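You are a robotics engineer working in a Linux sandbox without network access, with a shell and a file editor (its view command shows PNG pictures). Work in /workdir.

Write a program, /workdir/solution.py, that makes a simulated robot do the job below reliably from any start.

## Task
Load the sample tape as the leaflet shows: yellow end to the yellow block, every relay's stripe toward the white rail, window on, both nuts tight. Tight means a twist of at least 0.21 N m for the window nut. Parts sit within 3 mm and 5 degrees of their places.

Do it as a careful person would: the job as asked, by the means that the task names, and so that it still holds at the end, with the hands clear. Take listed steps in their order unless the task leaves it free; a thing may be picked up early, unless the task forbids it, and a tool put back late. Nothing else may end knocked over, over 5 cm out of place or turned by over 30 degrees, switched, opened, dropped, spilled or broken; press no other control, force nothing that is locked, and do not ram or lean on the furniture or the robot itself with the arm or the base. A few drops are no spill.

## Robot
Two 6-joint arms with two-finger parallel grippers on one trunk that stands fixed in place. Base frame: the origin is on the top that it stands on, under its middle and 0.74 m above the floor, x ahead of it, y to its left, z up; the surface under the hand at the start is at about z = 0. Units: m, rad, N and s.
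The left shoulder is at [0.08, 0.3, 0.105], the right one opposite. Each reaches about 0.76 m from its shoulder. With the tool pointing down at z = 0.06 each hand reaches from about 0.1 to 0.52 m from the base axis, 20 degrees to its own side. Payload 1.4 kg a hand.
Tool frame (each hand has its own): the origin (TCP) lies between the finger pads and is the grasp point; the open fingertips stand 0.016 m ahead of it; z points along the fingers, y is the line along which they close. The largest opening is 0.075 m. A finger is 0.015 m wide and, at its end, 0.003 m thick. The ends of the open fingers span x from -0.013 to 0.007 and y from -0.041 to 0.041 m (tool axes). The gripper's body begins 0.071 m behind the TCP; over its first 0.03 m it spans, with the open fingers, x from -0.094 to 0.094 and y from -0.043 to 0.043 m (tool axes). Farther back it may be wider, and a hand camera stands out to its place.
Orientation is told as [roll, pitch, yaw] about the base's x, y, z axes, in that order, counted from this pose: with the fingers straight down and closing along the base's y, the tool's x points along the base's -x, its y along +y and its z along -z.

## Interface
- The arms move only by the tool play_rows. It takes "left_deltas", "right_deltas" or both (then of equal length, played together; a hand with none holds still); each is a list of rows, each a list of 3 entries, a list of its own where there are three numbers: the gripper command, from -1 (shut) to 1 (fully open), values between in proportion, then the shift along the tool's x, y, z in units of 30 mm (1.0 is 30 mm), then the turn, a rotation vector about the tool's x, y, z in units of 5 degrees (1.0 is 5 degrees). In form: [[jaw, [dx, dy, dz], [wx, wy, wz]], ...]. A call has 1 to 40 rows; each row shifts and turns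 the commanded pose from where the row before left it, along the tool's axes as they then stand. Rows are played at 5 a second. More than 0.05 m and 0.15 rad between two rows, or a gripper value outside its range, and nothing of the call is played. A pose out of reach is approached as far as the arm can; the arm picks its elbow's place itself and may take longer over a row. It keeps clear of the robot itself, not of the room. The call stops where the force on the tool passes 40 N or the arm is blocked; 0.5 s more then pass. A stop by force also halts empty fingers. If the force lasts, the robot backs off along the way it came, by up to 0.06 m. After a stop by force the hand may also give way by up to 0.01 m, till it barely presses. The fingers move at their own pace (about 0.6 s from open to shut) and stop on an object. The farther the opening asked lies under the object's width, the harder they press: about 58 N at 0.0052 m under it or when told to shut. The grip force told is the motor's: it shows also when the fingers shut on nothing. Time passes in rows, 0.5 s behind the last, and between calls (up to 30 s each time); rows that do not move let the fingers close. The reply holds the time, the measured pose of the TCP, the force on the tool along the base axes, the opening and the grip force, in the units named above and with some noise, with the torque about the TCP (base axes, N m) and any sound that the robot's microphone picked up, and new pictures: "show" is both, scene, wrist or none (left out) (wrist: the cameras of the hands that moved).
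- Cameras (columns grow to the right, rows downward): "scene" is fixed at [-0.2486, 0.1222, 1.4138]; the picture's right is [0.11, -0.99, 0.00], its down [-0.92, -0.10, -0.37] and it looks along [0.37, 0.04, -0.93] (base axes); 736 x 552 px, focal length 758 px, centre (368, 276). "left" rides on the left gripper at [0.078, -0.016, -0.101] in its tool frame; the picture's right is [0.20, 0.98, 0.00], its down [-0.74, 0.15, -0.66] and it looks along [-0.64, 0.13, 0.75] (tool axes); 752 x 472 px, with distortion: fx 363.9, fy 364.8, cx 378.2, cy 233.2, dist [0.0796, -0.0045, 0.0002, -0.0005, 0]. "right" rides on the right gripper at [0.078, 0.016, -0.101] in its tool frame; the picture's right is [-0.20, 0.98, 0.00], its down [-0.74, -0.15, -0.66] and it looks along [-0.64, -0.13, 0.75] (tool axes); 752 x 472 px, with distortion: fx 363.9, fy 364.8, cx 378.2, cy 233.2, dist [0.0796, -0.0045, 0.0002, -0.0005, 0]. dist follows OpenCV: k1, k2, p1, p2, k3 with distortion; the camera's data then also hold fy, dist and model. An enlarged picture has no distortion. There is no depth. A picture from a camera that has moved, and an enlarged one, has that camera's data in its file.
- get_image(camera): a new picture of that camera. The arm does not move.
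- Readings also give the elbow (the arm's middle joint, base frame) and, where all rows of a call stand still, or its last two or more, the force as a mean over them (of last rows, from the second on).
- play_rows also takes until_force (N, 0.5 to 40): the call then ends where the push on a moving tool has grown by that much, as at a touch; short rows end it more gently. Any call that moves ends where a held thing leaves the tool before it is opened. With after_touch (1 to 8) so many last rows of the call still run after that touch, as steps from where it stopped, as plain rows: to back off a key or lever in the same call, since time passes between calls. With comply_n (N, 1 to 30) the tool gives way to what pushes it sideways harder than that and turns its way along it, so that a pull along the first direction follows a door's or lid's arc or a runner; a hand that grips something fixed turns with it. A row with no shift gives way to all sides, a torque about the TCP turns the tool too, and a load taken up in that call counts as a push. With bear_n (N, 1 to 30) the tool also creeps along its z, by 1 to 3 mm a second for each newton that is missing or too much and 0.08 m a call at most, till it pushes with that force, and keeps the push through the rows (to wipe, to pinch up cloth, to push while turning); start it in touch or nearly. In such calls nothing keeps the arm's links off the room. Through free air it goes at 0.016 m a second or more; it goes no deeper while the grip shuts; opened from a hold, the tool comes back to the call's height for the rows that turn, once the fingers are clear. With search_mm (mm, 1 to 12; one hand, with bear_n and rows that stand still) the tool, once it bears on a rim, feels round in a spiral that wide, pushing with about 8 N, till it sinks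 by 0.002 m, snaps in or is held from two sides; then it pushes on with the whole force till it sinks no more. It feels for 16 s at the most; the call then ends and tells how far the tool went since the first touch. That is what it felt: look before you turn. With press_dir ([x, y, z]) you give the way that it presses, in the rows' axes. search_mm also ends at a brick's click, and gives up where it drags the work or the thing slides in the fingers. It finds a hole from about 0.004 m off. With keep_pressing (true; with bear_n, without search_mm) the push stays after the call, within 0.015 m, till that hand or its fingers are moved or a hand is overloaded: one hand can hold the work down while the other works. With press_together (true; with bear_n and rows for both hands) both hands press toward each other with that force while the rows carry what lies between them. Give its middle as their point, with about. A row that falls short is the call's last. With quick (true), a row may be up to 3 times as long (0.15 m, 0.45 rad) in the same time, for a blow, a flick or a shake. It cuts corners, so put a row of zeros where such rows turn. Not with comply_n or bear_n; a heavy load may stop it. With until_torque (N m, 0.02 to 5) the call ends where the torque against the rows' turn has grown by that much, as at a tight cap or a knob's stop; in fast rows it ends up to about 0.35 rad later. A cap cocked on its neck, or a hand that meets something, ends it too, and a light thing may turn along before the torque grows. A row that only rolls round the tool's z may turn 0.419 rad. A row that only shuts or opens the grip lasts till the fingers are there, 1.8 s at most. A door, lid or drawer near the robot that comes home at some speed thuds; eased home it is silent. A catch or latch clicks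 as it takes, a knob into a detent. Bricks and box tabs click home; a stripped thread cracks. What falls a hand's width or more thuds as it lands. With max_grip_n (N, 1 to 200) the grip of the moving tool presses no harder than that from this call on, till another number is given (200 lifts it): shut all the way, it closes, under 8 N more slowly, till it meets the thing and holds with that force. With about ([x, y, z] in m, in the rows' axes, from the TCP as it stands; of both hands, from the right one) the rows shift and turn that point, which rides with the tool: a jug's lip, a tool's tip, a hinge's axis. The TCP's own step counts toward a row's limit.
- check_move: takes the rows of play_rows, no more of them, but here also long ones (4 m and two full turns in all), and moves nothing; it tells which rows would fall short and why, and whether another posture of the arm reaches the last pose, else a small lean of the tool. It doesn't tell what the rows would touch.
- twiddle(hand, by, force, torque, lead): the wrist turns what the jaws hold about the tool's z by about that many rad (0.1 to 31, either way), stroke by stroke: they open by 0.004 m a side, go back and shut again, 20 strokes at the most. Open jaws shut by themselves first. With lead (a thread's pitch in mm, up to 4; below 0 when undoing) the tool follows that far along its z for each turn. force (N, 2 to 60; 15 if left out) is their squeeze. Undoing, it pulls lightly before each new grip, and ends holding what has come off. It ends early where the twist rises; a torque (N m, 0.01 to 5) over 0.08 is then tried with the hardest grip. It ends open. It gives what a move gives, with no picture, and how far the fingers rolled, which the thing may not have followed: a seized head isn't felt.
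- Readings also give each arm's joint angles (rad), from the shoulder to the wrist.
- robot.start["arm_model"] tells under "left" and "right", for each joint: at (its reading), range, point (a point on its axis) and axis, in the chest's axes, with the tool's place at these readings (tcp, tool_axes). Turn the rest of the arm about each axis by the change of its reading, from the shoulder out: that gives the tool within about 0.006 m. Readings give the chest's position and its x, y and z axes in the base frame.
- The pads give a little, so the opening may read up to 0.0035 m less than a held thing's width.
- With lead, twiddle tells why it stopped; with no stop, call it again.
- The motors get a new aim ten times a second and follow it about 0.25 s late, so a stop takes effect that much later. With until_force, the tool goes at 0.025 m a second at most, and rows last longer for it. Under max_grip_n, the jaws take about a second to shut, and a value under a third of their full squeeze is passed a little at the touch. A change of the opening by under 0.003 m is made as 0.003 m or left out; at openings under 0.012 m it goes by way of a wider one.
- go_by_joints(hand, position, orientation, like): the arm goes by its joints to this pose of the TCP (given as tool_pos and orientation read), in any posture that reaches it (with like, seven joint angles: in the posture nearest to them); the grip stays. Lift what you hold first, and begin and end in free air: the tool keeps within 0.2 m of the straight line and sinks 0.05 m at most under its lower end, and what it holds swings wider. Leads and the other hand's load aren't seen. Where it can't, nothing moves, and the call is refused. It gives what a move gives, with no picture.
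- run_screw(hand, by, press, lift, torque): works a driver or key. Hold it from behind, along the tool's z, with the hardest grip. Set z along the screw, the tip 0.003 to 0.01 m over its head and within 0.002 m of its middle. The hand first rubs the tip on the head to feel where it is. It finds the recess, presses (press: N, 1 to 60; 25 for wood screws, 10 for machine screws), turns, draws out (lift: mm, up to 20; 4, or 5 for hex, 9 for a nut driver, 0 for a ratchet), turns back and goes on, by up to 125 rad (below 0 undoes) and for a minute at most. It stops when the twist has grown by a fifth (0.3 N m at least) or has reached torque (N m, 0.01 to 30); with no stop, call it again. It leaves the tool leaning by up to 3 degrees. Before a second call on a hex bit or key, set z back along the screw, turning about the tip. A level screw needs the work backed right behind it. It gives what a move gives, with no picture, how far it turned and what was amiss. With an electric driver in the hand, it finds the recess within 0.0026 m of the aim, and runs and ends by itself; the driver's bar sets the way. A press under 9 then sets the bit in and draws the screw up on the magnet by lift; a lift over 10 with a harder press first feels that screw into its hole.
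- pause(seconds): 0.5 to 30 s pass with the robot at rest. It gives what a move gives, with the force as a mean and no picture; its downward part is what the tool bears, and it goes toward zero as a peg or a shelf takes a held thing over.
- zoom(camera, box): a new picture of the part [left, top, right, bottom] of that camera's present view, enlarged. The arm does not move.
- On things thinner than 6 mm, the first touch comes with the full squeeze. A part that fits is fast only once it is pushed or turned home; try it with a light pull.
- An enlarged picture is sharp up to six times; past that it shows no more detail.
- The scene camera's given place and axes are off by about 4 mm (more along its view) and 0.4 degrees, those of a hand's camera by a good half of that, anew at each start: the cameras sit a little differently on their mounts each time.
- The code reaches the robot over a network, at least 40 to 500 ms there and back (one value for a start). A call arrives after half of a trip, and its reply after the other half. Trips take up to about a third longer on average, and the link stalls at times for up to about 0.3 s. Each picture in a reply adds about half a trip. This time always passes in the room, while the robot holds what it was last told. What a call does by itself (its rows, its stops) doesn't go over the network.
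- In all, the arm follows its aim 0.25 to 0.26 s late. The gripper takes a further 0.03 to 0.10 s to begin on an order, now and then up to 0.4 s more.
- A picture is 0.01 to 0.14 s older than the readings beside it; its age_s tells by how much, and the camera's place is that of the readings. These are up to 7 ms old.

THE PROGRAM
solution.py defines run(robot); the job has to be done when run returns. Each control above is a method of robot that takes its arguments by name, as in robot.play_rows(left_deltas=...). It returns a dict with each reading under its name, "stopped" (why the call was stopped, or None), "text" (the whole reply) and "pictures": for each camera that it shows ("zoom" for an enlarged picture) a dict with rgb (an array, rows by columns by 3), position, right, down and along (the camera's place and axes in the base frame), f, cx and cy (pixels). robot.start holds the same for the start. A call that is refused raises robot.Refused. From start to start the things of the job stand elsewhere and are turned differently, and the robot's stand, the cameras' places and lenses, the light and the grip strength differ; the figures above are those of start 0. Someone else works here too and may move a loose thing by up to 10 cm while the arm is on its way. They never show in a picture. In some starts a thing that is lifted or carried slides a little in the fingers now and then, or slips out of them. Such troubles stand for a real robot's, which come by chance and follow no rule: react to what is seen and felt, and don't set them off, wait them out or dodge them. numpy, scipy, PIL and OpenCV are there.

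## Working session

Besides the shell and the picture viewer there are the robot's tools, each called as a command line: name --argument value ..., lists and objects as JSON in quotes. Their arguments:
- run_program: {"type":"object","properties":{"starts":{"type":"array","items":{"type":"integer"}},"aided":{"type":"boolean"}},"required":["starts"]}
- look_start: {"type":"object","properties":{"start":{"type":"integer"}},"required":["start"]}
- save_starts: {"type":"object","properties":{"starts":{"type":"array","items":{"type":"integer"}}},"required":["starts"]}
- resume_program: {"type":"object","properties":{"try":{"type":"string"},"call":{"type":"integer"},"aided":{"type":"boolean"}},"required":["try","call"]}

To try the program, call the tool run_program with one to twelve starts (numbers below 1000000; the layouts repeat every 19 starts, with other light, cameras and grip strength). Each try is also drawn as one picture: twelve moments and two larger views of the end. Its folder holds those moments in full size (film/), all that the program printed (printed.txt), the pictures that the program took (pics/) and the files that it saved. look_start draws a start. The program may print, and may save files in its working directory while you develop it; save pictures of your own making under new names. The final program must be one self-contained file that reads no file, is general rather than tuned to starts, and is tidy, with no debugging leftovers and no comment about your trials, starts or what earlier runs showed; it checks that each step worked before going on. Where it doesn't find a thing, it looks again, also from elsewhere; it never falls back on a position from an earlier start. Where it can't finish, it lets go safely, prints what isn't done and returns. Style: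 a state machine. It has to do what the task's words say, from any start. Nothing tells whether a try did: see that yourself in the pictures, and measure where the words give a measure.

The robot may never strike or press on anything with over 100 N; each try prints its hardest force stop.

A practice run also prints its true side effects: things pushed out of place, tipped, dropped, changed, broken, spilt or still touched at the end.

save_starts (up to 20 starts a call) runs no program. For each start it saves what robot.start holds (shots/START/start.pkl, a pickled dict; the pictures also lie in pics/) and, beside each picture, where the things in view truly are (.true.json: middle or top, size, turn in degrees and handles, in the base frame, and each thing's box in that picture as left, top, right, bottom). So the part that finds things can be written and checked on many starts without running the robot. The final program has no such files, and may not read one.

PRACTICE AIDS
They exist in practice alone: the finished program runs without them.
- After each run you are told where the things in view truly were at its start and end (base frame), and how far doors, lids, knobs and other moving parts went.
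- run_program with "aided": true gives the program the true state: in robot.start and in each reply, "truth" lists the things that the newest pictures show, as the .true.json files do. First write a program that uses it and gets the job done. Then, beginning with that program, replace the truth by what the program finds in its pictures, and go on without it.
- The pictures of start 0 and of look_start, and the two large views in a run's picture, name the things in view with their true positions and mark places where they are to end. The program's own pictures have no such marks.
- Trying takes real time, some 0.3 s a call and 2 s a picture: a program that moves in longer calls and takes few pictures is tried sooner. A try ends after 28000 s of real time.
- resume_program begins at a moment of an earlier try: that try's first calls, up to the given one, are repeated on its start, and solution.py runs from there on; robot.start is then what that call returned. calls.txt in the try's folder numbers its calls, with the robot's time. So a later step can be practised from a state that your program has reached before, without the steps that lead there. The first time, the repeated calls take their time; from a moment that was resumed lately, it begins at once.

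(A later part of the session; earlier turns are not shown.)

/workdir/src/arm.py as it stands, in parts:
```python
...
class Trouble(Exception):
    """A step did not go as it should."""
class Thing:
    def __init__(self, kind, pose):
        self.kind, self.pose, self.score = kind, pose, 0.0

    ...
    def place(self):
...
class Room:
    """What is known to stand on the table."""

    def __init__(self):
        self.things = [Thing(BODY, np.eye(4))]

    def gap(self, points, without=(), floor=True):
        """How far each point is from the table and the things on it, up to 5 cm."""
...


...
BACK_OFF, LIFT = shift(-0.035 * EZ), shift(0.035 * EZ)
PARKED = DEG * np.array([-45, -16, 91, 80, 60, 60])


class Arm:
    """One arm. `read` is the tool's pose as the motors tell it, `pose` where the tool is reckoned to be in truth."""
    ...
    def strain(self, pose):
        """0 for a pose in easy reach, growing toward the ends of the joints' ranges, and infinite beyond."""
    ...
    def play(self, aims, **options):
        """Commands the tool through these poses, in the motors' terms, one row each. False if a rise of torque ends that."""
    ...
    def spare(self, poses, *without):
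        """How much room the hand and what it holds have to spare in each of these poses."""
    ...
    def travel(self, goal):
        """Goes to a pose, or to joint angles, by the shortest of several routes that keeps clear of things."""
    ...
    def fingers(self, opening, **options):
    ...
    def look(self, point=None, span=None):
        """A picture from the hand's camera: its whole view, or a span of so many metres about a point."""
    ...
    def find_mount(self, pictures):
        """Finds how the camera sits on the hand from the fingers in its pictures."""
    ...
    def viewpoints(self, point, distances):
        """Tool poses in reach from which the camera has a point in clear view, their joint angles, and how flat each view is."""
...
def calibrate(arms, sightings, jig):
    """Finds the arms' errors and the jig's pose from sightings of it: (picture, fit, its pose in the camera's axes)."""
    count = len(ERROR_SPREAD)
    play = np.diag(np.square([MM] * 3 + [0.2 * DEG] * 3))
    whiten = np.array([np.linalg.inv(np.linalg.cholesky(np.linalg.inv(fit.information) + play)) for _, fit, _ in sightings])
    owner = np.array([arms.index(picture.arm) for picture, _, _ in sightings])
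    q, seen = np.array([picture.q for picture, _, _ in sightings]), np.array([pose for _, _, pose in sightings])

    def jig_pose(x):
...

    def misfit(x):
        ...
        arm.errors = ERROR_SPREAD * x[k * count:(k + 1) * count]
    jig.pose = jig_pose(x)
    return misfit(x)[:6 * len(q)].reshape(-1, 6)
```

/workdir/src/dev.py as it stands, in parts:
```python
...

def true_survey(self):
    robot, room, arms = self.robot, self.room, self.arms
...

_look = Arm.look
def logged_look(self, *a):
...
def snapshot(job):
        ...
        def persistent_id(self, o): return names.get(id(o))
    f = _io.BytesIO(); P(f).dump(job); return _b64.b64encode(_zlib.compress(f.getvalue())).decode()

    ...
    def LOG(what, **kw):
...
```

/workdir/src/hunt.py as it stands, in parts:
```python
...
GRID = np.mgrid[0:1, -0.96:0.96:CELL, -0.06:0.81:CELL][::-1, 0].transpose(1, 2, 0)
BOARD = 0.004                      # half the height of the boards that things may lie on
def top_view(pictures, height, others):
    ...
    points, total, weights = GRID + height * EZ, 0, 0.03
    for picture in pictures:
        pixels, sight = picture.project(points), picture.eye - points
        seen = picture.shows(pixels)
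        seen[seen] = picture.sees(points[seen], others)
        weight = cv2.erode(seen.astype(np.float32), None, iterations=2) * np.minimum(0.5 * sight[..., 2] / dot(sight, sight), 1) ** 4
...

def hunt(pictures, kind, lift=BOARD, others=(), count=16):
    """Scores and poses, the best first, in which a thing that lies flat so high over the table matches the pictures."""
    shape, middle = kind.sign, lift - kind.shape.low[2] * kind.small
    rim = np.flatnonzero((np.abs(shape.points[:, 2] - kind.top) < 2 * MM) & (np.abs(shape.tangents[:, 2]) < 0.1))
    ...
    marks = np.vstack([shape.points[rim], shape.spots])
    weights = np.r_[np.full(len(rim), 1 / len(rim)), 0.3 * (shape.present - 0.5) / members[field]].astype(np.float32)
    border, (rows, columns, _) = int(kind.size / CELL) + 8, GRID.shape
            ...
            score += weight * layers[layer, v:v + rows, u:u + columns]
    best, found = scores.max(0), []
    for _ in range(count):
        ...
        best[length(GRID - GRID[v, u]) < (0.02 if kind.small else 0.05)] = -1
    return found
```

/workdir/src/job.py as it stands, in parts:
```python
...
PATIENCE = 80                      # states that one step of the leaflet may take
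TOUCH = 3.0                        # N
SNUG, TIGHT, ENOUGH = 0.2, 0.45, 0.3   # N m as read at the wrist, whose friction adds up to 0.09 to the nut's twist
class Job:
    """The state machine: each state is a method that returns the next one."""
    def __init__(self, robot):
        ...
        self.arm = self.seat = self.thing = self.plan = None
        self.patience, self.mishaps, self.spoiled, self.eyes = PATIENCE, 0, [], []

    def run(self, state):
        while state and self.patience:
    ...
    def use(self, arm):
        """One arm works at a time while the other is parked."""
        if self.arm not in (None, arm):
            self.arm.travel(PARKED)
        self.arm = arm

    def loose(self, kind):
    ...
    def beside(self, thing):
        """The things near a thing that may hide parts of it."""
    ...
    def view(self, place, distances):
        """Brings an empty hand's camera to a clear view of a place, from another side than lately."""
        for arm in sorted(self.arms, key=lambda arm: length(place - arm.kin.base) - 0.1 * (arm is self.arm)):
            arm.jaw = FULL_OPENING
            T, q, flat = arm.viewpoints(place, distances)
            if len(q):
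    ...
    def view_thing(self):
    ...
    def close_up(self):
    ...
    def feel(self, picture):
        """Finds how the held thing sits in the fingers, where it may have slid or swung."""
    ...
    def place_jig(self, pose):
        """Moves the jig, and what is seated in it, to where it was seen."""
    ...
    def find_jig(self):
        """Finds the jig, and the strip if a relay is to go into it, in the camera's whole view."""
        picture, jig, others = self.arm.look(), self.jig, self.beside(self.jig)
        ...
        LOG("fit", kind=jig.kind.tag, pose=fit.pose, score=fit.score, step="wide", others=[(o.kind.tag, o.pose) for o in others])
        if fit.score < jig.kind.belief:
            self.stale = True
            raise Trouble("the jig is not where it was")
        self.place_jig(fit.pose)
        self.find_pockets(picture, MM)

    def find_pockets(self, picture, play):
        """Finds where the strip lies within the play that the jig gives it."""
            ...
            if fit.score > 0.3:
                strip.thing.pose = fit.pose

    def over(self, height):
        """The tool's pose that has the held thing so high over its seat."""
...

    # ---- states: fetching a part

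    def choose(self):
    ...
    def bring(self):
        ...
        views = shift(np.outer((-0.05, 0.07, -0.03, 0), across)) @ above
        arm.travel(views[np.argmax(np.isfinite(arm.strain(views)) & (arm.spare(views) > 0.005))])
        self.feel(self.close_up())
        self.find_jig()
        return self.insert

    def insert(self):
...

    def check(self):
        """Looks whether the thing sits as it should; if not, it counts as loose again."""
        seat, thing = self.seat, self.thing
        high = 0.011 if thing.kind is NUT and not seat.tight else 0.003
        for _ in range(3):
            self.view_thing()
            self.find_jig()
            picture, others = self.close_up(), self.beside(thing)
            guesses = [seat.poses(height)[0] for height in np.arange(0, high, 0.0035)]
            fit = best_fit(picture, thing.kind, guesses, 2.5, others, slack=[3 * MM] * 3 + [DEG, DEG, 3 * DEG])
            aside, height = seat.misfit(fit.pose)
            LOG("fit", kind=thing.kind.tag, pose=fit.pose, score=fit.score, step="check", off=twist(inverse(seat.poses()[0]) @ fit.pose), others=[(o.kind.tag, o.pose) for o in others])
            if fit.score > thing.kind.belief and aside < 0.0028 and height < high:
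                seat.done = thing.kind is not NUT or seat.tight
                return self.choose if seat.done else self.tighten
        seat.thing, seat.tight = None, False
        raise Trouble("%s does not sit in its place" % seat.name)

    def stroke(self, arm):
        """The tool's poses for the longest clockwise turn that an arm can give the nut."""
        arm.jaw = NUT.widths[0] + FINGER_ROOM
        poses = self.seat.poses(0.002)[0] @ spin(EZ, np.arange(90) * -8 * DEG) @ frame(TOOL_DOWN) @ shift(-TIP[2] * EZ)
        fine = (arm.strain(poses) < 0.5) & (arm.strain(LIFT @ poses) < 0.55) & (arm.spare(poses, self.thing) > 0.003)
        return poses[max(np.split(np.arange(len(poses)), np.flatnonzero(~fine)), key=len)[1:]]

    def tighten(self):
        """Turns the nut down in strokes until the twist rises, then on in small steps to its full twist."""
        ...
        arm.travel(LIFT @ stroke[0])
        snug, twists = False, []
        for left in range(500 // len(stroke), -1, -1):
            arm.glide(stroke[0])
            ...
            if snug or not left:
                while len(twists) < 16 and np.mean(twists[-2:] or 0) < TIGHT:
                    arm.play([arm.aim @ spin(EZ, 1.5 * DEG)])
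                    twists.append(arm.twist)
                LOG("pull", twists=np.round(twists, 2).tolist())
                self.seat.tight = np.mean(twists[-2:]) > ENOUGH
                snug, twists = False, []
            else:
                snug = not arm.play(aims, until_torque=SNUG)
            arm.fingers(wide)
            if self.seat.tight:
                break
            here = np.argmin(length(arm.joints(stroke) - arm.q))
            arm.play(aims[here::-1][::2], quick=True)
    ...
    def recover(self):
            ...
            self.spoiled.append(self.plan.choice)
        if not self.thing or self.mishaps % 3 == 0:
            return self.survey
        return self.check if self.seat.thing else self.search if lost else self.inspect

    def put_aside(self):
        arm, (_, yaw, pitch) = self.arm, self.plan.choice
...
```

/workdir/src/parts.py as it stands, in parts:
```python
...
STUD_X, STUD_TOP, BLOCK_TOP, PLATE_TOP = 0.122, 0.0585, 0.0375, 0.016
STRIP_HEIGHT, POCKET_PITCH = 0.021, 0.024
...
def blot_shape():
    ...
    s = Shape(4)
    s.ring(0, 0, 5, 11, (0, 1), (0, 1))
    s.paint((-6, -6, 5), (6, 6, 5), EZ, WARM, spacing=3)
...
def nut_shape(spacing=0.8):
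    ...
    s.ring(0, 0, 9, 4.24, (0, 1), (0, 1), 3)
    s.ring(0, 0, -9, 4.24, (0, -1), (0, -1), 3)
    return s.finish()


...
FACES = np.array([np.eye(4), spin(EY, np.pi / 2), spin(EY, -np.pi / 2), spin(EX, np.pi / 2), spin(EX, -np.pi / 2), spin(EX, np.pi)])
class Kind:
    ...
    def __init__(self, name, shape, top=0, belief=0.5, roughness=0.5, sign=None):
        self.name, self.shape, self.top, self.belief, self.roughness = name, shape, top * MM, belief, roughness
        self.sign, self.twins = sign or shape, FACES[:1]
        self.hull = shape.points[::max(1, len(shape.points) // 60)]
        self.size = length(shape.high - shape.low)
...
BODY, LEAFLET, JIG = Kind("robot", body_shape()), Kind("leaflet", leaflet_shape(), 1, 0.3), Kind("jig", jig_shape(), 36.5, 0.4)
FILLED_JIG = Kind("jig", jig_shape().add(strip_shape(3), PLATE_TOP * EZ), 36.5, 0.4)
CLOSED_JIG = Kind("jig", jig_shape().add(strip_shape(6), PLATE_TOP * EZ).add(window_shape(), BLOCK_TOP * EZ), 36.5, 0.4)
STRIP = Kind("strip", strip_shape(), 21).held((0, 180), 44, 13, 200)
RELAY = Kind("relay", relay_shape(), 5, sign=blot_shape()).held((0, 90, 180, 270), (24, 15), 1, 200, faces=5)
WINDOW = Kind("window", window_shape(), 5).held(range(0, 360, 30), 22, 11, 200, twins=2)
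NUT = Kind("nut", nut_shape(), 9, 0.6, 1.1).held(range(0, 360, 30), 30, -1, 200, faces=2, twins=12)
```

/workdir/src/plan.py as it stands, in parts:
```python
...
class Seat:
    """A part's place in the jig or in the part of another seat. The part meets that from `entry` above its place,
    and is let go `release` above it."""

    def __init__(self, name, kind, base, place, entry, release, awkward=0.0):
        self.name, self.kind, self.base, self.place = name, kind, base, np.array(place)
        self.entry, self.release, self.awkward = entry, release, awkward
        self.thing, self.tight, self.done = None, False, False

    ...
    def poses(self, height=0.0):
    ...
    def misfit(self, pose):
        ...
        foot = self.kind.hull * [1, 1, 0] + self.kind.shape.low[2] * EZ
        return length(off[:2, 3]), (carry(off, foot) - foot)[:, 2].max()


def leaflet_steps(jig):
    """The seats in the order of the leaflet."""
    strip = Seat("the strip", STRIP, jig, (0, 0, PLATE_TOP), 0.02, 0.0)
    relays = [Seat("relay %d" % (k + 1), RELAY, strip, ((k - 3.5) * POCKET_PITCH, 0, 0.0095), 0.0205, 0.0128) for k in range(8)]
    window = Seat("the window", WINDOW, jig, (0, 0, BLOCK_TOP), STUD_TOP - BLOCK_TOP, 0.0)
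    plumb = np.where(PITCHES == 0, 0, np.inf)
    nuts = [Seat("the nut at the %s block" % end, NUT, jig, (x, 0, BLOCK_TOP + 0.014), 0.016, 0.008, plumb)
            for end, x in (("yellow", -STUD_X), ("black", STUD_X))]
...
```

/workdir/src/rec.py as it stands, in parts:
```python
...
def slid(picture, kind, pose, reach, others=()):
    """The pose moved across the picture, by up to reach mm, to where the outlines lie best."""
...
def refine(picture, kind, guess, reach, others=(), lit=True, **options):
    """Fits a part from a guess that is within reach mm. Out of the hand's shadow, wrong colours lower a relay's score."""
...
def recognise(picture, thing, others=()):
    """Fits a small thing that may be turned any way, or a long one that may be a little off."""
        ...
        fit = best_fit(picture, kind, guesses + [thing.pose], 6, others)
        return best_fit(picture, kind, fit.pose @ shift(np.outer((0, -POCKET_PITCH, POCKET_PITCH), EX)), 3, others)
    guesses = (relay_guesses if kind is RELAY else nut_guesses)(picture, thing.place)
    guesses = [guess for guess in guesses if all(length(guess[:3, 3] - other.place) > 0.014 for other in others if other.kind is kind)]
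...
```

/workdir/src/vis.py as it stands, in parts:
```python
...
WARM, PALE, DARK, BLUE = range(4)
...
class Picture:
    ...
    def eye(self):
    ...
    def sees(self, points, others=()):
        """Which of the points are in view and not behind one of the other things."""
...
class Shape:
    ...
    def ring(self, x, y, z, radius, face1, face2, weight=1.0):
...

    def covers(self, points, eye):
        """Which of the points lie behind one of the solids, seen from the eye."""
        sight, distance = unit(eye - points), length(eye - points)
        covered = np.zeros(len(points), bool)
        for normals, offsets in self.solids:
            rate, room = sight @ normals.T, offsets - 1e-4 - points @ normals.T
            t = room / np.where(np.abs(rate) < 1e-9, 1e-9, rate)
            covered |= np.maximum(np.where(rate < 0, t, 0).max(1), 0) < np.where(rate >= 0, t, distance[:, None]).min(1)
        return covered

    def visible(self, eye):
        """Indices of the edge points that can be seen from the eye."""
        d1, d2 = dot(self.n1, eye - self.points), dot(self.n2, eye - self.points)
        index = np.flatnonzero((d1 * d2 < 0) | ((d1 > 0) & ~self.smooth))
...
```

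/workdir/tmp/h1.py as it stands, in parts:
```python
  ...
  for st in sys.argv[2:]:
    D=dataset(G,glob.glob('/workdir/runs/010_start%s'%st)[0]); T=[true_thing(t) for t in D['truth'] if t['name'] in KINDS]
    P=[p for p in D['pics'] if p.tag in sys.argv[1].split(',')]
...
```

```bash
cd /workdir; python - <<'E'
p='/workdir/src/vis.py'; s=open(p).read()
a=s.index('    def covers(self'); b=s.index('    def visible(')
s=s[:a]+'''    def covers(self, points, eye):
        """Which of the points lie behind one of the solids, seen from the eye."""
        sight, distance, middle = unit(eye - points), length(eye - points), (self.low + self.high) / 2
        covered = length(np.cross(middle - eye, sight)) < 0.6 * length(self.high - self.low)
        points, sight, distance, behind = points[covered], sight[covered], distance[covered], False
        for normals, offsets in self.solids:
            rate, room = normals @ sight.T, offsets[:, None] - 1e-4 - normals @ points.T
            t = room / np.where(np.abs(rate) < 1e-9, 1e-9, rate)
            behind |= np.maximum(np.where(rate < 0, t, 0).max(0), 0) < np.where(rate >= 0, t, distance).min(0)
        covered[covered] = behind
        return covered

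'''+s[b:]
open(p,'w').write(s)
p='/workdir/src/hunt.py'; s=open(p).read()
s=s.replace('np.full(len(rim), 1 / len(rim))','np.minimum(shape.weight[rim], 1) / len(rim)')
open(p,'w').write(s)
p='/workdir/src/parts.py'; s=open(p).read()
s=s.replace('s.ring(0, 0, 5, 11, (0, 1), (0, 1))','s.ring(0, 0, 5, 11, (0, 1), (0, 1), 0.1)')
open(p,'w').write(s)
E
cd tmp; python - <<'E'
from lg import *
for i in range(19):
    T=truth(i); j=[t for t in T if t['name']=='tape jig']
    if not j: print(i,'nojig'); continue
    j=np.array(j[0]['centre'])
    print(i,j[:2],{n:'%.2f'%max([np.linalg.norm((np.array(t['centre'])-j)[:2]) for t in T if t['name']==n],default=0) for n in('relay','window nut','carrier strip','jig window')},sum(t['name']=='relay' for t in T),sum(t['name']=='window nut' for t in T))
E
cat > h3.py <<'E'
from h1 import *
for st in sys.argv[2:]:
    D=dataset(G,glob.glob('/workdir/runs/010_start%s'%st)[0]); T=[true_thing(t) for t in D['truth'] if t['name'] in KINDS]
    P=[p for p in D['pics'] if p.tag in sys.argv[1].split(',')]
    known=[t for t in T if t.kind in (LEAFLET,JIG,STRIP,WINDOW)]+D['room'].things
    jig=[t for t in T if t.kind is JIG][0]
    print('==',st)
    t=time.time(); f=hunt(P,RELAY,BOARD,known); print('relay',report(RELAY,f,T,12),'%.1fs'%(time.time()-t))
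    t=time.time(); f=hunt(P,NUT,BOARD,known+[t for t in T if t.kind is RELAY],40); f=[c for c in f if length(c[1][:3,3]-jig.place)<.7][:20]; print('nut',report(NUT,f,T,20),'%.1fs'%(time.time()-t))
    t=time.time(); g=[]
    for s,pose in f:
        pl=pose[:3,3]; ring=pl+.025*around(np.arange(6)*np.pi/3)
        V=sorted([p for p in P if p.sees(ring,known).all()],key=lambda p:length(p.eye-pl))[:3]
        sc=[best_fit(p,NUT,nut_guesses(p,pl),3,slack=[8*MM]*3+[.3]*3).score for p in V]
        g.append((np.mean(sc) if sc else 0,pose))
    g.sort(key=lambda c:-c[0]); print('nut2',report(NUT,g,T,6),'%.1fs'%(time.time()-t))
E
python h3.py surveyA,surveyB 0 3 5 > h1a.txt & python h3.py surveyA,surveyB 10 12 15 > h1b.txt; wait; cat h1a.txt h1b.txt
```

```text
0 [0.289 0.244] {'relay': '0.52', 'window nut': '0.54', 'carrier strip': '0.28', 'jig window': '0.37'} 8 2
1 [0.269 0.095] {'relay': '0.51', 'window nut': '0.38', 'carrier strip': '0.33', 'jig window': '0.30'} 7 1
2 [0.29 0.13] {'relay': '0.45', 'window nut': '0.30', 'carrier strip': '0.31', 'jig window': '0.33'} 8 2
3 [0.262 0.131] {'relay': '0.37', 'window nut': '0.45', 'carrier strip': '0.44', 'jig window': '0.34'} 7 2
4 [0.29 0.23] {'relay': '0.45', 'window nut': '0.44', 'carrier strip': '0.26', 'jig window': '0.36'} 8 2
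5 [0.28  0.239] {'relay': '0.50', 'window nut': '0.49', 'carrier strip': '0.28', 'jig window': '0.38'} 8 2
6 [0.296 0.093] {'relay': '0.42', 'window nut': '0.46', 'carrier strip': '0.41', 'jig window': '0.33'} 7 2
7 [0.271 0.239] {'relay': '0.50', 'window nut': '0.42', 'carrier strip': '0.29', 'jig window': '0.40'} 8 2
8 [0.259 0.224] {'relay': '0.50', 'window nut': '0.44', 'carrier strip': '0.35', 'jig window': '0.36'} 8 2
9 [0.219 0.177] {'relay': '0.46', 'window nut': '0.49', 'carrier strip': '0.32', 'jig window': '0.34'} 8 2
10 [ 0.262 -0.129] {'relay': '0.50', 'window nut': '0.50', 'carrier strip': '0.23', 'jig window': '0.41'} 8 2
11 [0.298 0.231] {'relay': '0.49', 'window nut': '0.41', 'carrier strip': '0.33', 'jig window': '0.37'} 8 2
12 [0.319 0.144] {'relay': '0.47', 'window nut': '0.38', 'carrier strip': '0.33', 'jig window': '0.22'} 8 2
13 [0.253 0.227] {'relay': '0.41', 'window nut': '0.43', 'carrier strip': '0.27', 'jig window': '0.34'} 7 2
14 [0.292 0.14 ] {'relay': '0.56', 'window nut': '0.48', 'carrier strip': '0.36', 'jig window': '0.31'} 7 2
15 [0.273 0.023] {'relay': '0.48', 'window nut': '0.47', 'carrier strip': '0.38', 'jig window': '0.43'} 8 2
16 [0.276 0.081] {'relay': '0.44', 'window nut': '0.37', 'carrier strip': '0.34', 'jig window': '0.23'} 7 2
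17 [0.253 0.171] {'relay': '0.41', 'window nut': '0.45', 'carrier strip': '0.33', 'jig window': '0.43'} 8 2
18 [0.314 0.226] {'relay': '0.46', 'window nut': '0.42', 'carrier strip': '0.29', 'jig window': '0.40'} 8 2
== 0
relay 0.17*6 0.16*6 0.15*4 0.15*11 0.14*6 0.14(0.11,-0.79) 0.13(0.07,0.89) 0.12*13 0.10(0.25,0.36) 0.10*11 0.10*20 0.09(0.74,-0.52) 6.2s
nut 0.35*6 0.26*14 0.15(0.53,0.71) 0.14(0.45,0.24) 0.14(0.46,0.10) 0.11(0.46,-0.02) 0.11(0.24,0.88) 0.11(0.35,-0.04) 0.10(0.20,0.56) 0.10(0.37,0.62) 0.10(0.29,-0.18) 0.10(0.60,0.70) 0.10(0.72,0.47) 0.09(0.54,0.66) 0.09(0.35,-0.11) 0.09(0.63,0.71) 0.09(0.56,0.62) 0.09(0.61,0.56) 0.09(0.15,0.59) 0.09(0.26,0.27) 6.3s
nut2 0.90*14 0.87*6 0.74(0.63,0.71) 0.73(0.61,0.56) 0.71(0.56,0.62) 0.70(0.29,-0.18) 6.3s
== 3
relay 0.17*7 0.17*2 0.16*6 0.16*8 0.15*3 0.15*2 0.14*5 0.14*11 0.10(0.40,0.77) 0.10(0.18,-0.86) 0.09(0.58,-0.53) 0.09(0.31,0.77) 6.5s
nut 0.28*3 0.20*11 0.15(0.47,-0.17) 0.14(0.39,0.25) 0.14(0.20,-0.24) 0.12(0.28,0.78) 0.12(0.52,0.61) 0.11(0.20,0.77) 0.10(0.40,0.77) 0.10(0.25,0.17) 0.10(0.15,0.77) 0.10(0.38,0.77) 0.10(0.35,0.77) 0.10(0.19,-0.26) 0.10(0.32,0.77) 0.09(0.27,-0.01) 0.09(0.53,0.56) 0.09(0.54,0.63) 0.09(0.35,-0.22) 0.09(0.54,0.44) 7.2s
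nut2 0.85*11 0.80*3 0.72(0.32,0.77) 0.71(0.54,0.63) 0.71(0.15,0.77) 0.71(0.52,0.61) 6.8s
== 5
relay 0.16*8 0.16*10 0.16*4 0.15*11 0.15*1 0.14*2 0.13*10 0.12*3 0.11(0.25,0.36) 0.09(0.79,-0.50) 0.09(0.15,-0.82) 0.08(0.57,-0.50) 6.4s
nut 0.26*8 0.16(0.38,0.19) 0.13(0.52,0.73) 0.12(0.41,0.60) 0.12(0.26,0.21) 0.11(0.72,0.50) 0.10(0.53,0.67) 0.10(0.33,-0.10) 0.10(0.19,-0.22) 0.09(0.49,-0.21) 0.09(0.26,0.37) 0.09(0.26,0.06) 0.09(0.53,0.75) 0.09(0.08,-0.40) 0.08(0.61,0.67) 0.08(0.43,0.71) 0.08*8 0.08(0.52,0.56) 0.08(0.34,-0.05) 0.08(0.61,0.73) 6.0s
nut2 0.89*8 0.80*8 0.75(0.61,0.73) 0.75(0.53,0.75) 0.74(0.53,0.67) 0.73(0.49,-0.21) 7.1s
== 10
relay 0.17*9 0.17*9 0.17*2 0.17*10 0.17*9 0.16*12 0.15*7 0.15*11 0.13(-0.01,0.73) 0.12(-0.01,0.69) 0.11(0.15,-0.92) 0.11(0.13,-0.92) 6.5s
nut 0.39*4 0.27*6 0.18(0.16,-0.62) 0.13(0.41,0.25) 0.13(0.41,-0.14) 0.13(0.22,-0.54) 0.12(0.40,-0.28) 0.11(0.43,-0.34) 0.11(0.29,-0.47) 0.10(0.24,-0.10) 0.10(0.29,-0.40) 0.10(0.53,0.25) 0.10(0.49,0.34) 0.10(0.24,-0.17) 0.10(0.48,0.31) 0.09(0.50,0.29) 0.09(0.30,-0.10) 0.08(0.24,-0.20) 0.08(0.21,0.31) 0.08(0.58,0.40) 6.7s
nut2 0.79*4 0.73(0.53,0.25) 0.73*6 0.72(0.58,0.40) 0.71(0.43,-0.34) 0.68(0.48,0.31) 5.8s
== 12
relay 0.16*9 0.16*6 0.16*3 0.16*10 0.15*7 0.15*4 0.15*8 0.13*9 0.13(0.11,-0.83) 0.11(0.34,0.78) 0.09(0.80,-0.54) 0.09(0.43,0.78) 6.7s
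nut 0.32*8 0.30*5 0.14(0.20,0.02) 0.13(0.42,0.02) 0.12(0.62,-0.18) 0.11(0.53,0.62) 0.10(0.30,0.11) 0.10(0.44,0.34) 0.10(0.36,-0.15) 0.09(0.63,0.60) 0.09(0.55,0.57) 0.09(0.52,0.56) 0.09(0.30,0.18) 0.08(0.36,0.11) 0.08(0.54,0.64) 0.08(0.43,0.22) 0.08(0.21,0.80) 0.08(0.34,0.01) 0.08(0.54,0.45) 0.08(0.35,0.27) 6.8s
nut2 0.92*8 0.85*5 0.75(0.54,0.64) 0.72(0.42,0.02) 0.72(0.36,-0.15) 0.70(0.21,0.80) 6.1s
== 15
relay 0.16*4 0.15*13 0.15*4 0.15*9 0.14*9 0.14*6 0.13(0.07,0.69) 0.13*4 0.12(0.02,-0.87) 0.12(0.12,-0.87) 0.11(0.07,-0.87) 0.11(0.09,-0.87) 6.0s
nut 0.31*5 0.27*6 0.16(0.38,0.14) 0.13(0.14,-0.44) 0.12(0.48,-0.34) 0.12(0.54,0.45) 0.11(0.53,0.51) 0.10(0.38,-0.12) 0.10(0.28,-0.39) 0.10(0.41,-0.34) 0.10(0.52,0.47) 0.10(0.57,0.42) 0.09(0.25,0.05) 0.09(0.35,-0.32) 0.09(0.40,0.54) 0.09(0.32,0.69) 0.08(0.35,-0.25) 0.08(0.23,-0.41) 0.08(0.28,0.68) 0.08(0.55,0.55) 7.0s
nut2 0.85*5 0.83*6 0.74(0.57,0.42) 0.73(0.28,0.68) 0.71(0.35,-0.32) 0.70(0.53,0.51) 8.7s
```

```bash
cd /workdir/tmp; cat > h4.py <<'E'
from h1 import *
for st in sys.argv[1:]:
    D=dataset(G,glob.glob('/workdir/runs/010_start%s'%st)[0]); T=[true_thing(t) for t in D['truth'] if t['name'] in KINDS]
    print('==',st,[np.degrees(a.errors[:6]).round(1).tolist() for a in D['arms'].values()])
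    for a in D['arms'].values(): a.errors=a.errors*0
    for p in D['pics']: p.arm.register(p)
    for tags,sides in(('surveyA,surveyB','left,right'),('surveyA','left'),('surveyB','left'),('surveyA','right'),('surveyB','right')):
        P=[p for p in D['pics'] if p.tag in tags.split(',') and p.arm.side in sides]
        t=time.time(); f=hunt(P,JIG,0,D['room'].things); print(tags,sides,report(JIG,f,T,3),'%.1fs'%(time.time()-t))
E
python h4.py 0 3 5 > h1a.txt & python h4.py 10 12 15 > h1b.txt; wait; cat h1a.txt h1b.txt
```

```text
== 0 [[1.7, -1.1, 0.4, -0.5, 2.5, -1.3], [-1.4, -0.2, 0.1, 2.6, -1.4, 0.7]]
surveyA,surveyB left,right 0.49*14/-2 0.27(0.27,0.48) 0.26(0.22,0.86) 8.1s
surveyA left 0.47*16/-2 0.30(0.53,0.21) 0.30(0.53,0.11) 3.1s
surveyB left 0.58*12/-2 0.33(0.27,0.48) 0.28(0.33,0.24) 3.4s
surveyA right 0.26*23/1 0.25(0.31,0.13) 0.25(0.55,0.15) 2.7s
surveyB right 0.34*12/1 0.32(0.44,-0.47) 0.30(0.70,-0.49) 2.6s
== 3 [[-0.0, -0.8, 0.3, -1.7, 0.3, 5.7], [-0.1, -0.1, -0.0, -1.1, 0.2, -3.9]]
surveyA,surveyB left,right 0.38*12/3 0.26(0.13,-0.94) 0.24(0.08,-0.94) 7.4s
surveyA left 0.42*16/0 0.28(0.52,0.19) 0.28(0.50,-0.03) 2.5s
surveyB left 0.48*22/-3 0.28(0.20,0.62) 0.26(0.36,0.38) 3.1s
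surveyA right 0.57*26/-3 0.28(0.13,-0.94) 0.25(0.31,0.11) 2.7s
surveyB right 0.53*15/-3 0.26(0.55,-0.00) 0.25(0.33,0.10) 2.6s
== 5 [[-1.0, -0.4, 0.3, -0.2, 0.0, -2.7], [0.9, -0.5, 0.2, -2.3, 0.5, 0.6]]
surveyA,surveyB left,right 0.50*7/-2 0.29(0.26,0.48) 0.28(0.07,-0.93) 6.9s
surveyA left 0.51*11/1 0.30(0.53,0.35) 0.28(0.26,0.48) 3.1s
surveyB left 0.62*4/-2 0.33(0.26,0.48) 0.31(0.33,0.24) 2.6s
surveyA right 0.30*28/1 0.28(0.19,-0.92) 0.28(0.14,-0.93) 2.7s
surveyB right 0.36(0.27,0.19) 0.29(0.40,-0.45) 0.28(0.52,0.12) 2.8s
== 10 [[1.3, -0.5, -0.2, -4.2, 0.2, -1.5], [-1.0, -0.1, 0.2, -1.1, 1.0, 2.0]]
surveyA,surveyB left,right 0.47*4/1 0.27(0.48,-0.22) 0.25(0.32,-0.13) 8.1s
surveyA left 0.45(0.24,-0.11) 0.27(0.59,-0.03) 0.27(0.30,-0.10) 3.0s
surveyB left 0.50(0.27,-0.09) 0.29(0.32,-0.09) 0.29(0.38,0.26) 3.0s
surveyA right 0.65*4/1 0.34(0.32,-0.13) 0.31(0.49,-0.22) 2.7s
surveyB right 0.60*12/1 0.32(0.32,-0.14) 0.30(0.48,-0.23) 3.2s
== 12 [[0.3, -1.1, 0.4, -1.6, 1.5, -5.2], [1.5, -0.3, -0.3, -2.0, 3.7, -0.1]]
surveyA,surveyB left,right 0.33*27/1 0.27(0.11,-0.95) 0.26(0.17,-0.94) 7.8s
surveyA left 0.32*20/4 0.29(0.66,0.28) 0.27(0.47,0.20) 3.4s
surveyB left 0.41*19/4 0.30(0.34,0.79) 0.28(0.39,0.78) 2.8s
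surveyA right 0.56(0.29,0.13) 0.35(0.35,0.14) 0.27(0.17,-0.94) 2.7s
surveyB right 0.51(0.30,0.12) 0.35(0.36,0.12) 0.26(0.36,0.25) 3.0s
== 15 [[0.6, -0.5, -0.0, -1.4, 0.3, -1.5], [-0.1, -0.1, -0.1, 0.0, 1.5, 2.5]]
surveyA,surveyB left,right 0.50*9/1 0.30(0.16,0.86) 0.26(0.54,-0.07) 7.4s
surveyA left 0.56*13/1 0.32(0.32,0.03) 0.30(0.43,0.65) 2.5s
surveyB left 0.60*7/1 0.34(0.33,0.04) 0.30(0.53,0.12) 2.7s
surveyA right 0.55*9/1 0.30(0.54,-0.07) 0.30(0.52,0.04) 2.6s
surveyB right 0.50*16/1 0.30(0.32,0.02) 0.28(0.52,0.03) 2.4s
```

```bash
cd /workdir; cp -r src old/src_ctx4; python - <<'E'
p='/workdir/src/parts.py'; s=open(p).read()
s=s.replace('''    s.ring(0, 0, -9, 4.24, (0, -1), (0, -1), 3)
''','''    s.ring(0, 0, -9, 4.24, (0, -1), (0, -1), 3)
    s.paint((-10, -10, 9), (10, 10, 9), EZ, BLUE, 0, 5)
''')
s=s.replace('''        self.sign, self.twins = sign or shape, FACES[:1]
''','''        self.sign, self.twins = sign or shape, FACES[:1]
''')
open(p,'w').write(s)

p='/workdir/src/hunt.py'; s=open(p).read()
s=s.replace('''def hunt(pictures, kind, lift=BOARD, others=(), count=16):
    """Scores and poses, the best first, in which a thing that lies flat so high over the table matches the pictures."""
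''','''def hunt(pictures, kind, lift, others, count, wanted=True):
    """Scores and poses, the best first, in which a thing that lies flat so high over the table matches the pictures.
    Only the wanted cells of the grid count."""
''').replace('best, found = scores.max(0), []','best, found = np.where(wanted, scores.max(0), -1), []').replace('''    return found
''','''    return [(score, pose) for score, pose in found if score > 0]


def sighting(picture, kind, guess, others):
    """The fit of the jig from a rough guess, if the picture shows enough of it and bears it out."""
    if len(Edges(picture, kind.shape, guess, others).index) > 350:
        fit = best_fit(picture, kind, [slid(picture, kind, guess @ spin(EZ, a * DEG), 50, others) for a in (-6, -3, 0, 3, 6)], 10, others)
        if fit.score > kind.belief + 0.05:
            fit.picture, fit.seen = picture, inverse(picture.pose) @ fit.pose
            return fit


def find_leaflet(pictures, others):
    fits = [Fit(pictures, LEAFLET.shape, pose, (20, 14, 10, 7, 5), (0.02, 0.02, MM, 0.2 * DEG, 0.2 * DEG, 0.1), others=others)
            for _, pose in hunt(pictures, LEAFLET, 0, others, 3)]
    LOG("leaflet", scores=[round(fit.score, 2) for fit in fits], pose=max(fits, key=lambda fit: fit.score).pose)
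    return [Thing(LEAFLET, fit.pose) for fit in sorted(fits, key=lambda fit: fit.score)[-1:] if fit.score > LEAFLET.belief]


def find_parts(pictures, kind, room, middle, radius):
    """Things of a kind that may lie within a radius of a place, besides those that are known, the likeliest first."""
    wanted = (length(GRID - middle * [1, 1, 0]) < radius) & (room.gap(GRID + 0.012 * EZ, floor=False) > 0.004)
    found = []
    for score, pose in hunt(pictures, kind, BOARD, room.things, 24 if kind is NUT else 14 if kind.small else 4, wanted):
        thing = Thing(kind, pose)
        hull = carry(shift(4 * MM * EZ) @ pose, kind.hull[kind.hull[:, 2] > kind.top - 2 * MM])
        views = sorted(pictures, key=lambda picture: length(picture.eye - thing.place) - 2 * picture.sees(hull, room.things).mean())
        fits = [recognise(picture, thing, room.things) for picture in views[:3]]
        thing.rank = 2 * score + np.sort([fit.score for fit in fits])[-2:].mean()
        thing.rank -= 0.4 * sum(length(thing.place - blank) < 0.025 for blank in room.blanks)
        found.append(thing)
    found.sort(key=lambda thing: -thing.rank)
    LOG("found", kind=kind.name, things=[(round(t.rank, 2), t.place.round(3).tolist(), round(heading(t.pose) / DEG)) for t in found[:11 if kind is RELAY else 4]])
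    return found
''')
open(p,'w').write(s)

p='/workdir/src/arm.py'; s=open(p).read()
s=s.replace("self.kind, self.pose, self.score = kind, pose, 0.0","self.kind, self.pose, self.score, self.doubts = kind, pose, 0.0, 0")
s=s.replace('''    """What is known to stand on the table."""

    def __init__(self):
        self.things = [Thing(BODY, np.eye(4))]''','''    """What is known to stand on the table, and the places where a close look found nothing."""

    def __init__(self):
        self.things, self.blanks = [Thing(BODY, np.eye(4))], []''')
s=s.replace('''PARKED = DEG * np.array([-45, -16, 91, 80, 60, 60])
''','''PARKED = DEG * np.array([-45, -16, 91, 80, 60, 60])
SWEEPS = DEG * np.array([[(swing, -16, 91, 80, 60, 109) for swing in np.linspace(-81, 48, 6)],
                         [(swing, -3, 83, 82, 108, -102) for swing in np.linspace(62, -60, 6)]])
''')
s=s.replace('''    """Finds the arms' errors and the jig's pose from sightings of it: (picture, fit, its pose in the camera's axes)."""''','''    """Finds the arms' errors and the jig's pose from sightings of it."""''')
s=s.replace('for _, fit, _ in sightings])','for fit in sightings])').replace('arms.index(picture.arm) for picture, _, _ in sightings','arms.index(fit.picture.arm) for fit in sightings').replace('np.array([picture.q for picture, _, _ in sightings]), np.array([pose for _, _, pose in sightings])','np.array([fit.picture.q for fit in sightings]), np.array([fit.seen for fit in sightings])')
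s=s.replace('''    jig.pose = jig_pose(x)
    return misfit(x)[:6 * len(q)].reshape(-1, 6)''','''    jig.pose = jig_pose(x)
    LOG("calibrate", n=len(q), rms=np.sqrt((misfit(x)[:6 * len(q)] ** 2).mean()), worst=np.abs(misfit(x)[:6 * len(q)]).max(), pose=jig.pose)''')
s=s.replace('''        for picture in pictures:
            self.register(picture)
        return fit
''','''        LOG("mount", score=fit.score, off=twist(fit.pose))
        for picture in pictures:
            self.register(picture)
''')
open(p,'w').write(s)

p='/workdir/src/rec.py'; s=open(p).read()
s=s.replace('''        return best_fit(picture, kind, fit.pose @ shift(np.outer((0, -POCKET_PITCH, POCKET_PITCH), EX)), 3, others)
''','''        fit = best_fit(picture, kind, fit.pose @ shift(np.outer((0, -POCKET_PITCH, POCKET_PITCH), EX)), 3, others)
        if kind.shape.colouring(picture, fit.pose, others).get((WARM, 0), 1) < 0.6:
            fit = refine(picture, kind, fit.pose @ spin(EZ, np.pi), 2, others)
        return fit
''')
open(p,'w').write(s)

p='/workdir/src/plan.py'; s=open(p).read()
s=s.replace('''    """A part's place in the jig or in the part of another seat. The part meets that from `entry` above its place,
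    and is let go `release` above it."""

    def __init__(self, name, kind, base, place, entry, release, awkward=0.0):
        self.name, self.kind, self.base, self.place = name, kind, base, np.array(place)
        self.entry, self.release, self.awkward = entry, release, awkward
''','''    """A part's place in the jig or in the part of another seat. The part meets that from `entry` above its place, and is
    let go `release` above it. A large part becomes one with the jig, which is then of the kind `whole`."""

    def __init__(self, name, kind, base, place, entry, release, whole=None, awkward=0.0):
        self.name, self.kind, self.base, self.place = name, kind, base, np.array(place)
        self.entry, self.release, self.whole, self.awkward = entry, release, whole, awkward
''')
s=s.replace('''        return length(off[:2, 3]), (carry(off, foot) - foot)[:, 2].max()
''','''        return length(off[:2, 3]), (carry(off, foot) - foot)[:, 2].max()

    def holds(self, pose):
        """Whether a part in this pose has dropped home. One picture tells a small part's height only roughly."""
        aside, height = self.misfit(pose)
        if not self.kind.small:
            return aside < 0.0028 and height < 0.004
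        return aside < 0.0035 and height < (0.0125 if self.kind is NUT else 0.007)
''')
s=s.replace('(0, 0, PLATE_TOP), 0.02, 0.0)','(0, 0, PLATE_TOP), 0.02, 0.0, FILLED_JIG)').replace('0, 0.0095), 0.0205, 0.0128)','0, 0.0105), 0.0195, 0.0118)').replace('STUD_TOP - BLOCK_TOP, 0.0)','STUD_TOP - BLOCK_TOP, 0.0, CLOSED_JIG)').replace('0.016, 0.008, plumb)','0.016, 0.008, awkward=plumb)')
open(p,'w').write(s)

p='/workdir/src/job.py'; s=open(p).read()
s=s.replace('''        self.patience, self.mishaps, self.spoiled, self.eyes = PATIENCE, 0, [], []
''','''        self.patience, self.mishaps, self.spoiled, self.eyes = PATIENCE, 0, [], []
        self.surveys, self.pictures, self.sightings = 0, [], []
''')
s=s.replace('''        if self.arm not in (None, arm):
            self.arm.travel(PARKED)
        self.arm = arm
''','''        for other in self.arms:
            if other is not arm and self.arm in (None, other):
                other.travel(PARKED)
        self.arm = arm
''')
s=s.replace('''        """Brings an empty hand's camera to a clear view of a place, from another side than lately."""
        for arm in sorted(self.arms, key=lambda arm: length(place - arm.kin.base) - 0.1 * (arm is self.arm)):
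            arm.jaw = FULL_OPENING
''','''        """Brings a hand's camera to a clear view of a place, from another side than lately."""
        arms = sorted(self.arms, key=lambda arm: length(place - arm.kin.base) - 0.1 * (arm is self.arm))
        for arm in [self.arm] if self.arm.held else arms:
            arm.jaw = 0.0 if arm.held else FULL_OPENING
''')
s=s.replace('''        """Finds the jig, and the strip if a relay is to go into it, in the camera's whole view."""''','''        """Finds the jig, and the strip if a relay is to go into it, in the camera's whole view. False if it is not there."""''')
s=s.replace('''        if fit.score < jig.kind.belief:
            self.stale = True
            raise Trouble("the jig is not where it was")
        self.place_jig(fit.pose)
        self.find_pockets(picture, MM)
''','''        if fit.score > jig.kind.belief:
            self.place_jig(fit.pose)
            self.find_pockets(picture, MM)
        return fit.score > jig.kind.belief
''')
s=s.replace('''    # ---- states: fetching a part
''','''    # ---- states: looking over the table

    def survey(self):
        """Sweeps each hand's camera over the table and finds the jig in the pictures."""
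        jig, body, calibrated = self.jig, self.room.things[:1], self.jig in self.room.things
        self.surveys, self.pictures, self.sightings, self.thing, self.plan = self.surveys + 1, [], [], None, None
        for arm in self.arms:
            self.use(arm)
            arm.jaw = FULL_OPENING
            for sweep in SWEEPS - DEG * np.array([(self.surveys - 1) % 3 * 8, 0, 0, 0, 0, 0]):
                pictures = [arm.travel(q) or arm.look() for q in sweep]
                if not calibrated and len(self.pictures) % SWEEPS[..., 0].size == 0:
                    arm.find_mount(pictures)
                for _, guess in hunt(pictures, jig.kind, 0, body, 1):
                    self.sightings += filter(None, (sighting(picture, jig.kind, guess, body) for picture in pictures))
                self.pictures += pictures
        if len(self.sightings) < 2:
            raise Trouble("the jig is not in sight")
        best = max(self.sightings, key=lambda fit: fit.score * fit.count).pose
        self.place_jig(shift(best[:3, 3] * [1, 1, 0]) @ spin(EZ, heading(best)))
        return self.take_stock if calibrated else self.gauge

    def gauge(self):
        """Finds how far each arm's readings are off, by looking at the jig from postures that differ as much as possible."""
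        jig, room = self.jig, self.room
        self.recalibrate()
        room.things[1:] = [jig] + find_leaflet(self.pictures, room.things[:1])
        for arm in self.arms[::-1]:
            self.use(arm)
            _, q, flat = arm.viewpoints(jig.place + 0.03 * EZ, (0.22, 0.3, 0.4))
            used = [SWEEPS[0, 0]]
            for _ in range(min(len(q), 6)):
                novelty = np.min([length((q - other) * [1, 1, 1, 1.5, 1.5, 0.6]) for other in used], 0)
                used.append(q[np.argmax(novelty - 3 * np.maximum(flat - 50 * DEG, 0))])
                arm.travel(used[-1])
                self.sightings += filter(None, [sighting(arm.look(), jig.kind, jig.pose, room.things[:1])])
                calibrate(self.arms, self.sightings, jig)
        self.recalibrate()
        return self.take_stock

    def recalibrate(self):
        calibrate(self.arms, self.sightings, self.jig)
        for picture in self.pictures:
            picture.arm.register(picture)

    def take_stock(self):
        """Finds the leaflet, and as many parts of each kind as are still needed, in the pictures of the survey."""
        room, seated = self.room, [seat.thing for seat in self.seats]
        room.things[2:] = [thing for thing in room.things if thing in seated] + find_leaflet(self.pictures, room.things[:2])
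        for kind in (STRIP, WINDOW, RELAY, NUT):
            needed = sum(seat.kind is kind and not seat.thing for seat in self.seats)
            if needed:
                room.things += find_parts(self.pictures, kind, room, self.jig.place, WORK_RADIUS)[:needed]
        self.pictures, self.sightings = [], []
        return self.choose

    def search(self):
        """Looks round the place where a thing is missed, and gives it up if that has not helped before."""
        thing, room, pictures = self.thing, self.room, []
        thing.doubts += 1
        room.things.remove(thing)
        if thing.doubts > 2:
            room.blanks.append(thing.place)
            return self.choose
        for _ in range(3):
            self.view(thing.place, (0.3, 0.36))
            pictures.append(self.arm.look())
        for found in find_parts(pictures, thing.kind, room, thing.place, 0.2)[:1]:
            thing.pose = found.pose
            room.things.append(thing)
            return self.inspect
        return self.choose

    def seek_jig(self):
        """Looks round the place where the jig is missed."""
        jig, others = self.jig, [thing for thing in self.room.things if thing.kind in (BODY, LEAFLET)]
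        for _ in range(4):
            self.view(jig.place + 0.03 * EZ, (0.3, 0.36))
            picture = self.arm.look()
            for fit in filter(None, (sighting(picture, jig.kind, guess, others) for _, guess in hunt([picture], jig.kind, 0, others, 2))):
                LOG("fit", kind=jig.kind.tag, pose=fit.pose, score=fit.score, step="seek", others=[])
                self.place_jig(fit.pose)
                return self.bring if self.arm.held else self.choose
        raise Trouble("the jig is not where it was")

    # ---- states: fetching a part
''')
s=s.replace('''TOUCH = 3.0   ''','''WORK_RADIUS = 0.68                 # about the jig, where parts are looked for
TOUCH = 3.0   ''')
s=s.replace('''        thing.pose = fit.pose
        return self.approach
''','''        thing.pose, thing.doubts = fit.pose, 0
        if self.seat.holds(fit.pose) and apart(fit.pose, self.seat.poses()[0])[1] < 20 * DEG:
            self.seat.thing = thing
            return self.check
        return self.approach
''')
s=s.replace('''        arm.travel(views[np.argmax(np.isfinite(arm.strain(views)) & (arm.spare(views) > 0.005))])
        self.feel(self.close_up())
        self.find_jig()
        return self.insert
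''','''        views = views[np.isfinite(arm.strain(views)) & (arm.spare(views) > 0.005)]
        if not len(views):
            raise Trouble("this grip does not reach the place of %s" % self.seat.name)
        arm.travel(views[0])
        self.feel(self.close_up())
        return self.insert if self.find_jig() else self.seek_jig
''')
a=s.index('    def check(self):'); b=s.index('    def stroke(')
s=s[:a]+'''    def check(self):
        """Looks whether the thing sits as it should; if not, it counts as loose again."""
        seat, thing = self.seat, self.seat.thing
        self.thing, kind = thing, thing.kind
        for _ in range(3):
            self.view_thing()
            if not self.find_jig():
                return self.seek_jig
            picture, others = self.close_up(), self.beside(thing)
            guesses = [seat.poses(height)[0] for height in ((0, 0.004, 0.008) if kind is NUT else (0,))]
            fit = best_fit(picture, kind, guesses, 2.5, others, slack=[3 * MM] * 3 + [DEG, DEG, 3 * DEG])
            right_way = kind is not STRIP or kind.shape.colouring(picture, fit.pose, others).get((WARM, 1), 0) > 0.3
            LOG("fit", kind=kind.tag, pose=fit.pose, score=fit.score, step="check", off=twist(inverse(seat.poses()[0]) @ fit.pose), right_way=right_way, others=[(o.kind.tag, o.pose) for o in others])
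            if fit.score > kind.belief and seat.holds(fit.pose) and right_way:
                if kind is NUT and not (seat.tight and seat.misfit(fit.pose)[1] < 0.005):
                    return self.tighten
                if seat.whole:
                    self.jig.kind = seat.whole
                    self.room.things.remove(thing)
                seat.done = True
                return self.choose
        seat.thing, seat.tight = None, False
        raise Trouble("%s does not sit in its place" % seat.name)

'''+s[b:]
s=s.replace('poses = self.seat.poses(0.002)[0] @ spin','poses = self.seat.poses(-0.002)[0] @ spin')
s=s.replace('''        snug, twists = False, []
        for left in range(500 // len(stroke), -1, -1):''','''        snug, pulls = False, []
        for left in range(500 // len(stroke), -1, -1):''')
s=s.replace('''                while len(twists) < 16 and np.mean(twists[-2:] or 0) < TIGHT:
                    arm.play([arm.aim @ spin(EZ, 1.5 * DEG)])
                    twists.append(arm.twist)
                LOG("pull", twists=np.round(twists, 2).tolist())
                self.seat.tight = np.mean(twists[-2:]) > ENOUGH
                snug, twists = False, []
            else:
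                snug = not arm.play(aims, until_torque=SNUG)
            arm.fingers(wide)
            if self.seat.tight:
                break
''','''                pulls.append(self.pull())
                snug = pulls[-1] > ENOUGH
            else:
                snug = not arm.play(aims, until_torque=SNUG)
            arm.fingers(wide)
            self.seat.tight = max(pulls, default=0) > ENOUGH
            if self.seat.tight and (max(pulls) > TIGHT or len(pulls) > 2):
                break
''')
s=s.replace('''    def tighten(self):''','''    def pull(self):
        """Turns the gripped nut on in small steps till it is tight or the fingers slide round it; returns the twist reached."""
        arm, twists = self.arm, [0, 0]
        while len(twists) < 16 and np.mean(twists[-2:]) <= TIGHT:
            arm.play([arm.aim @ spin(EZ, 2 * DEG)])
            twists.append(arm.twist)
        LOG("pull", twists=np.round(twists[2:], 2).tolist())
        return np.convolve(twists, [0.5, 0.5]).max()

    def tighten(self):''')
s=s.replace('''        if not self.thing or self.mishaps % 3 == 0:
            return self.survey
''','''        if not self.thing or self.mishaps % 3 == 0:
            return self.survey
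        if not self.seat.thing and self.thing not in self.room.things:
            return self.choose
''')
open(p,'w').write(s)

p='/workdir/src/dev.py'; s=open(p).read()
a=s.index('def true_survey'); b=s.index('_look = Arm.look')
s=s[:a]+'''for _n, _k in list(globals().items()):
    if isinstance(_k, Kind): _k.tag = _n

'''+s[b:]
s=s.replace('''    f = _io.BytesIO(); P(f).dump(job);''','''    if job.pictures: return ""
    f = _io.BytesIO(); P(f).dump(job);''')
open(p,'w').write(s)
open('/workdir/src/x2.py','w').write('')
open('/workdir/src/x1.py','w').write('''
_choose = Job.choose
def stop(self):
    T = [true_thing(t) for t in self.robot.start["truth"] if t["name"] in KINDS]
    LOG("things", things=[(t.kind.tag, t.pose) for t in self.room.things], errors=[a.errors for a in self.arms])
Job.choose = stop
''')
E
./build.sh x1.py; cat tmp/fake.py | head -50
```

```text
"""Crude stand-in for the robot (no physics, black pictures) to catch crashes."""
from lg import *
class Fake:
    Refused=type('Refused',(Exception,),{})
    def __init__(s,G,i):
        s.G=G; s.start=pickle.load(open(f'/workdir/shots/{i}/start.pkl','rb')); s.start['truth']=truth(i); s.n=0; s.rows=0
        from scipy.spatial.transform import Rotation as R; s.R=R
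        s.T={a:G['frame'](R.from_euler('xyz',s.start[a+'_orientation']).as_matrix()@G['TOOL_DOWN'],s.start[a+'_tool_pos']) for a in('left','right')}
        s.M={a:G['inverse'](s.T[a])@G['camera_pose'](s.start['pictures'][a]) for a in s.T}; s.o={a:.075 for a in s.T}
    def reply(s):
        r=dict(stopped=None,text='',time=s.rows*.2+s.n*.7); s.n+=1
        for a,T in s.T.items(): r[a+'_tool_pos']=T[:3,3].tolist(); r[a+'_orientation']=s.R.from_matrix(T[:3,:3]@s.G['TOOL_DOWN']).as_euler('xyz').tolist(); r[a+'_opening']=s.o[a]
        return r
    def play_rows(s,**kw):
        for a in s.T:
            for j,d,w in kw.get(a+'_deltas',[]):
                d=np.array(d)*.03; w=np.radians(w)*5; assert np.linalg.norm(d)<=.05 and np.linalg.norm(w)<=.15,(d,w)
                s.T[a]=s.T[a]@s.G['untwist'](np.r_[d,w]); s.o[a]=(j+1)*.0375; s.rows+=1
        return s.reply()
    def go_by_joints(s,**kw): return s.reply()
    def zoom(s,camera,box):
        C=s.T[camera]@s.M[camera]; k=752/(box[2]-box[0])
        return dict(pictures=dict(zoom=dict(rgb=np.zeros((472,752,3),np.uint8),position=C[:3,3],right=C[:3,0],down=C[:3,1],along=C[:3,2],f=370*k,cx=(378-box[0])*k,cy=(233-box[1])*k)))
```

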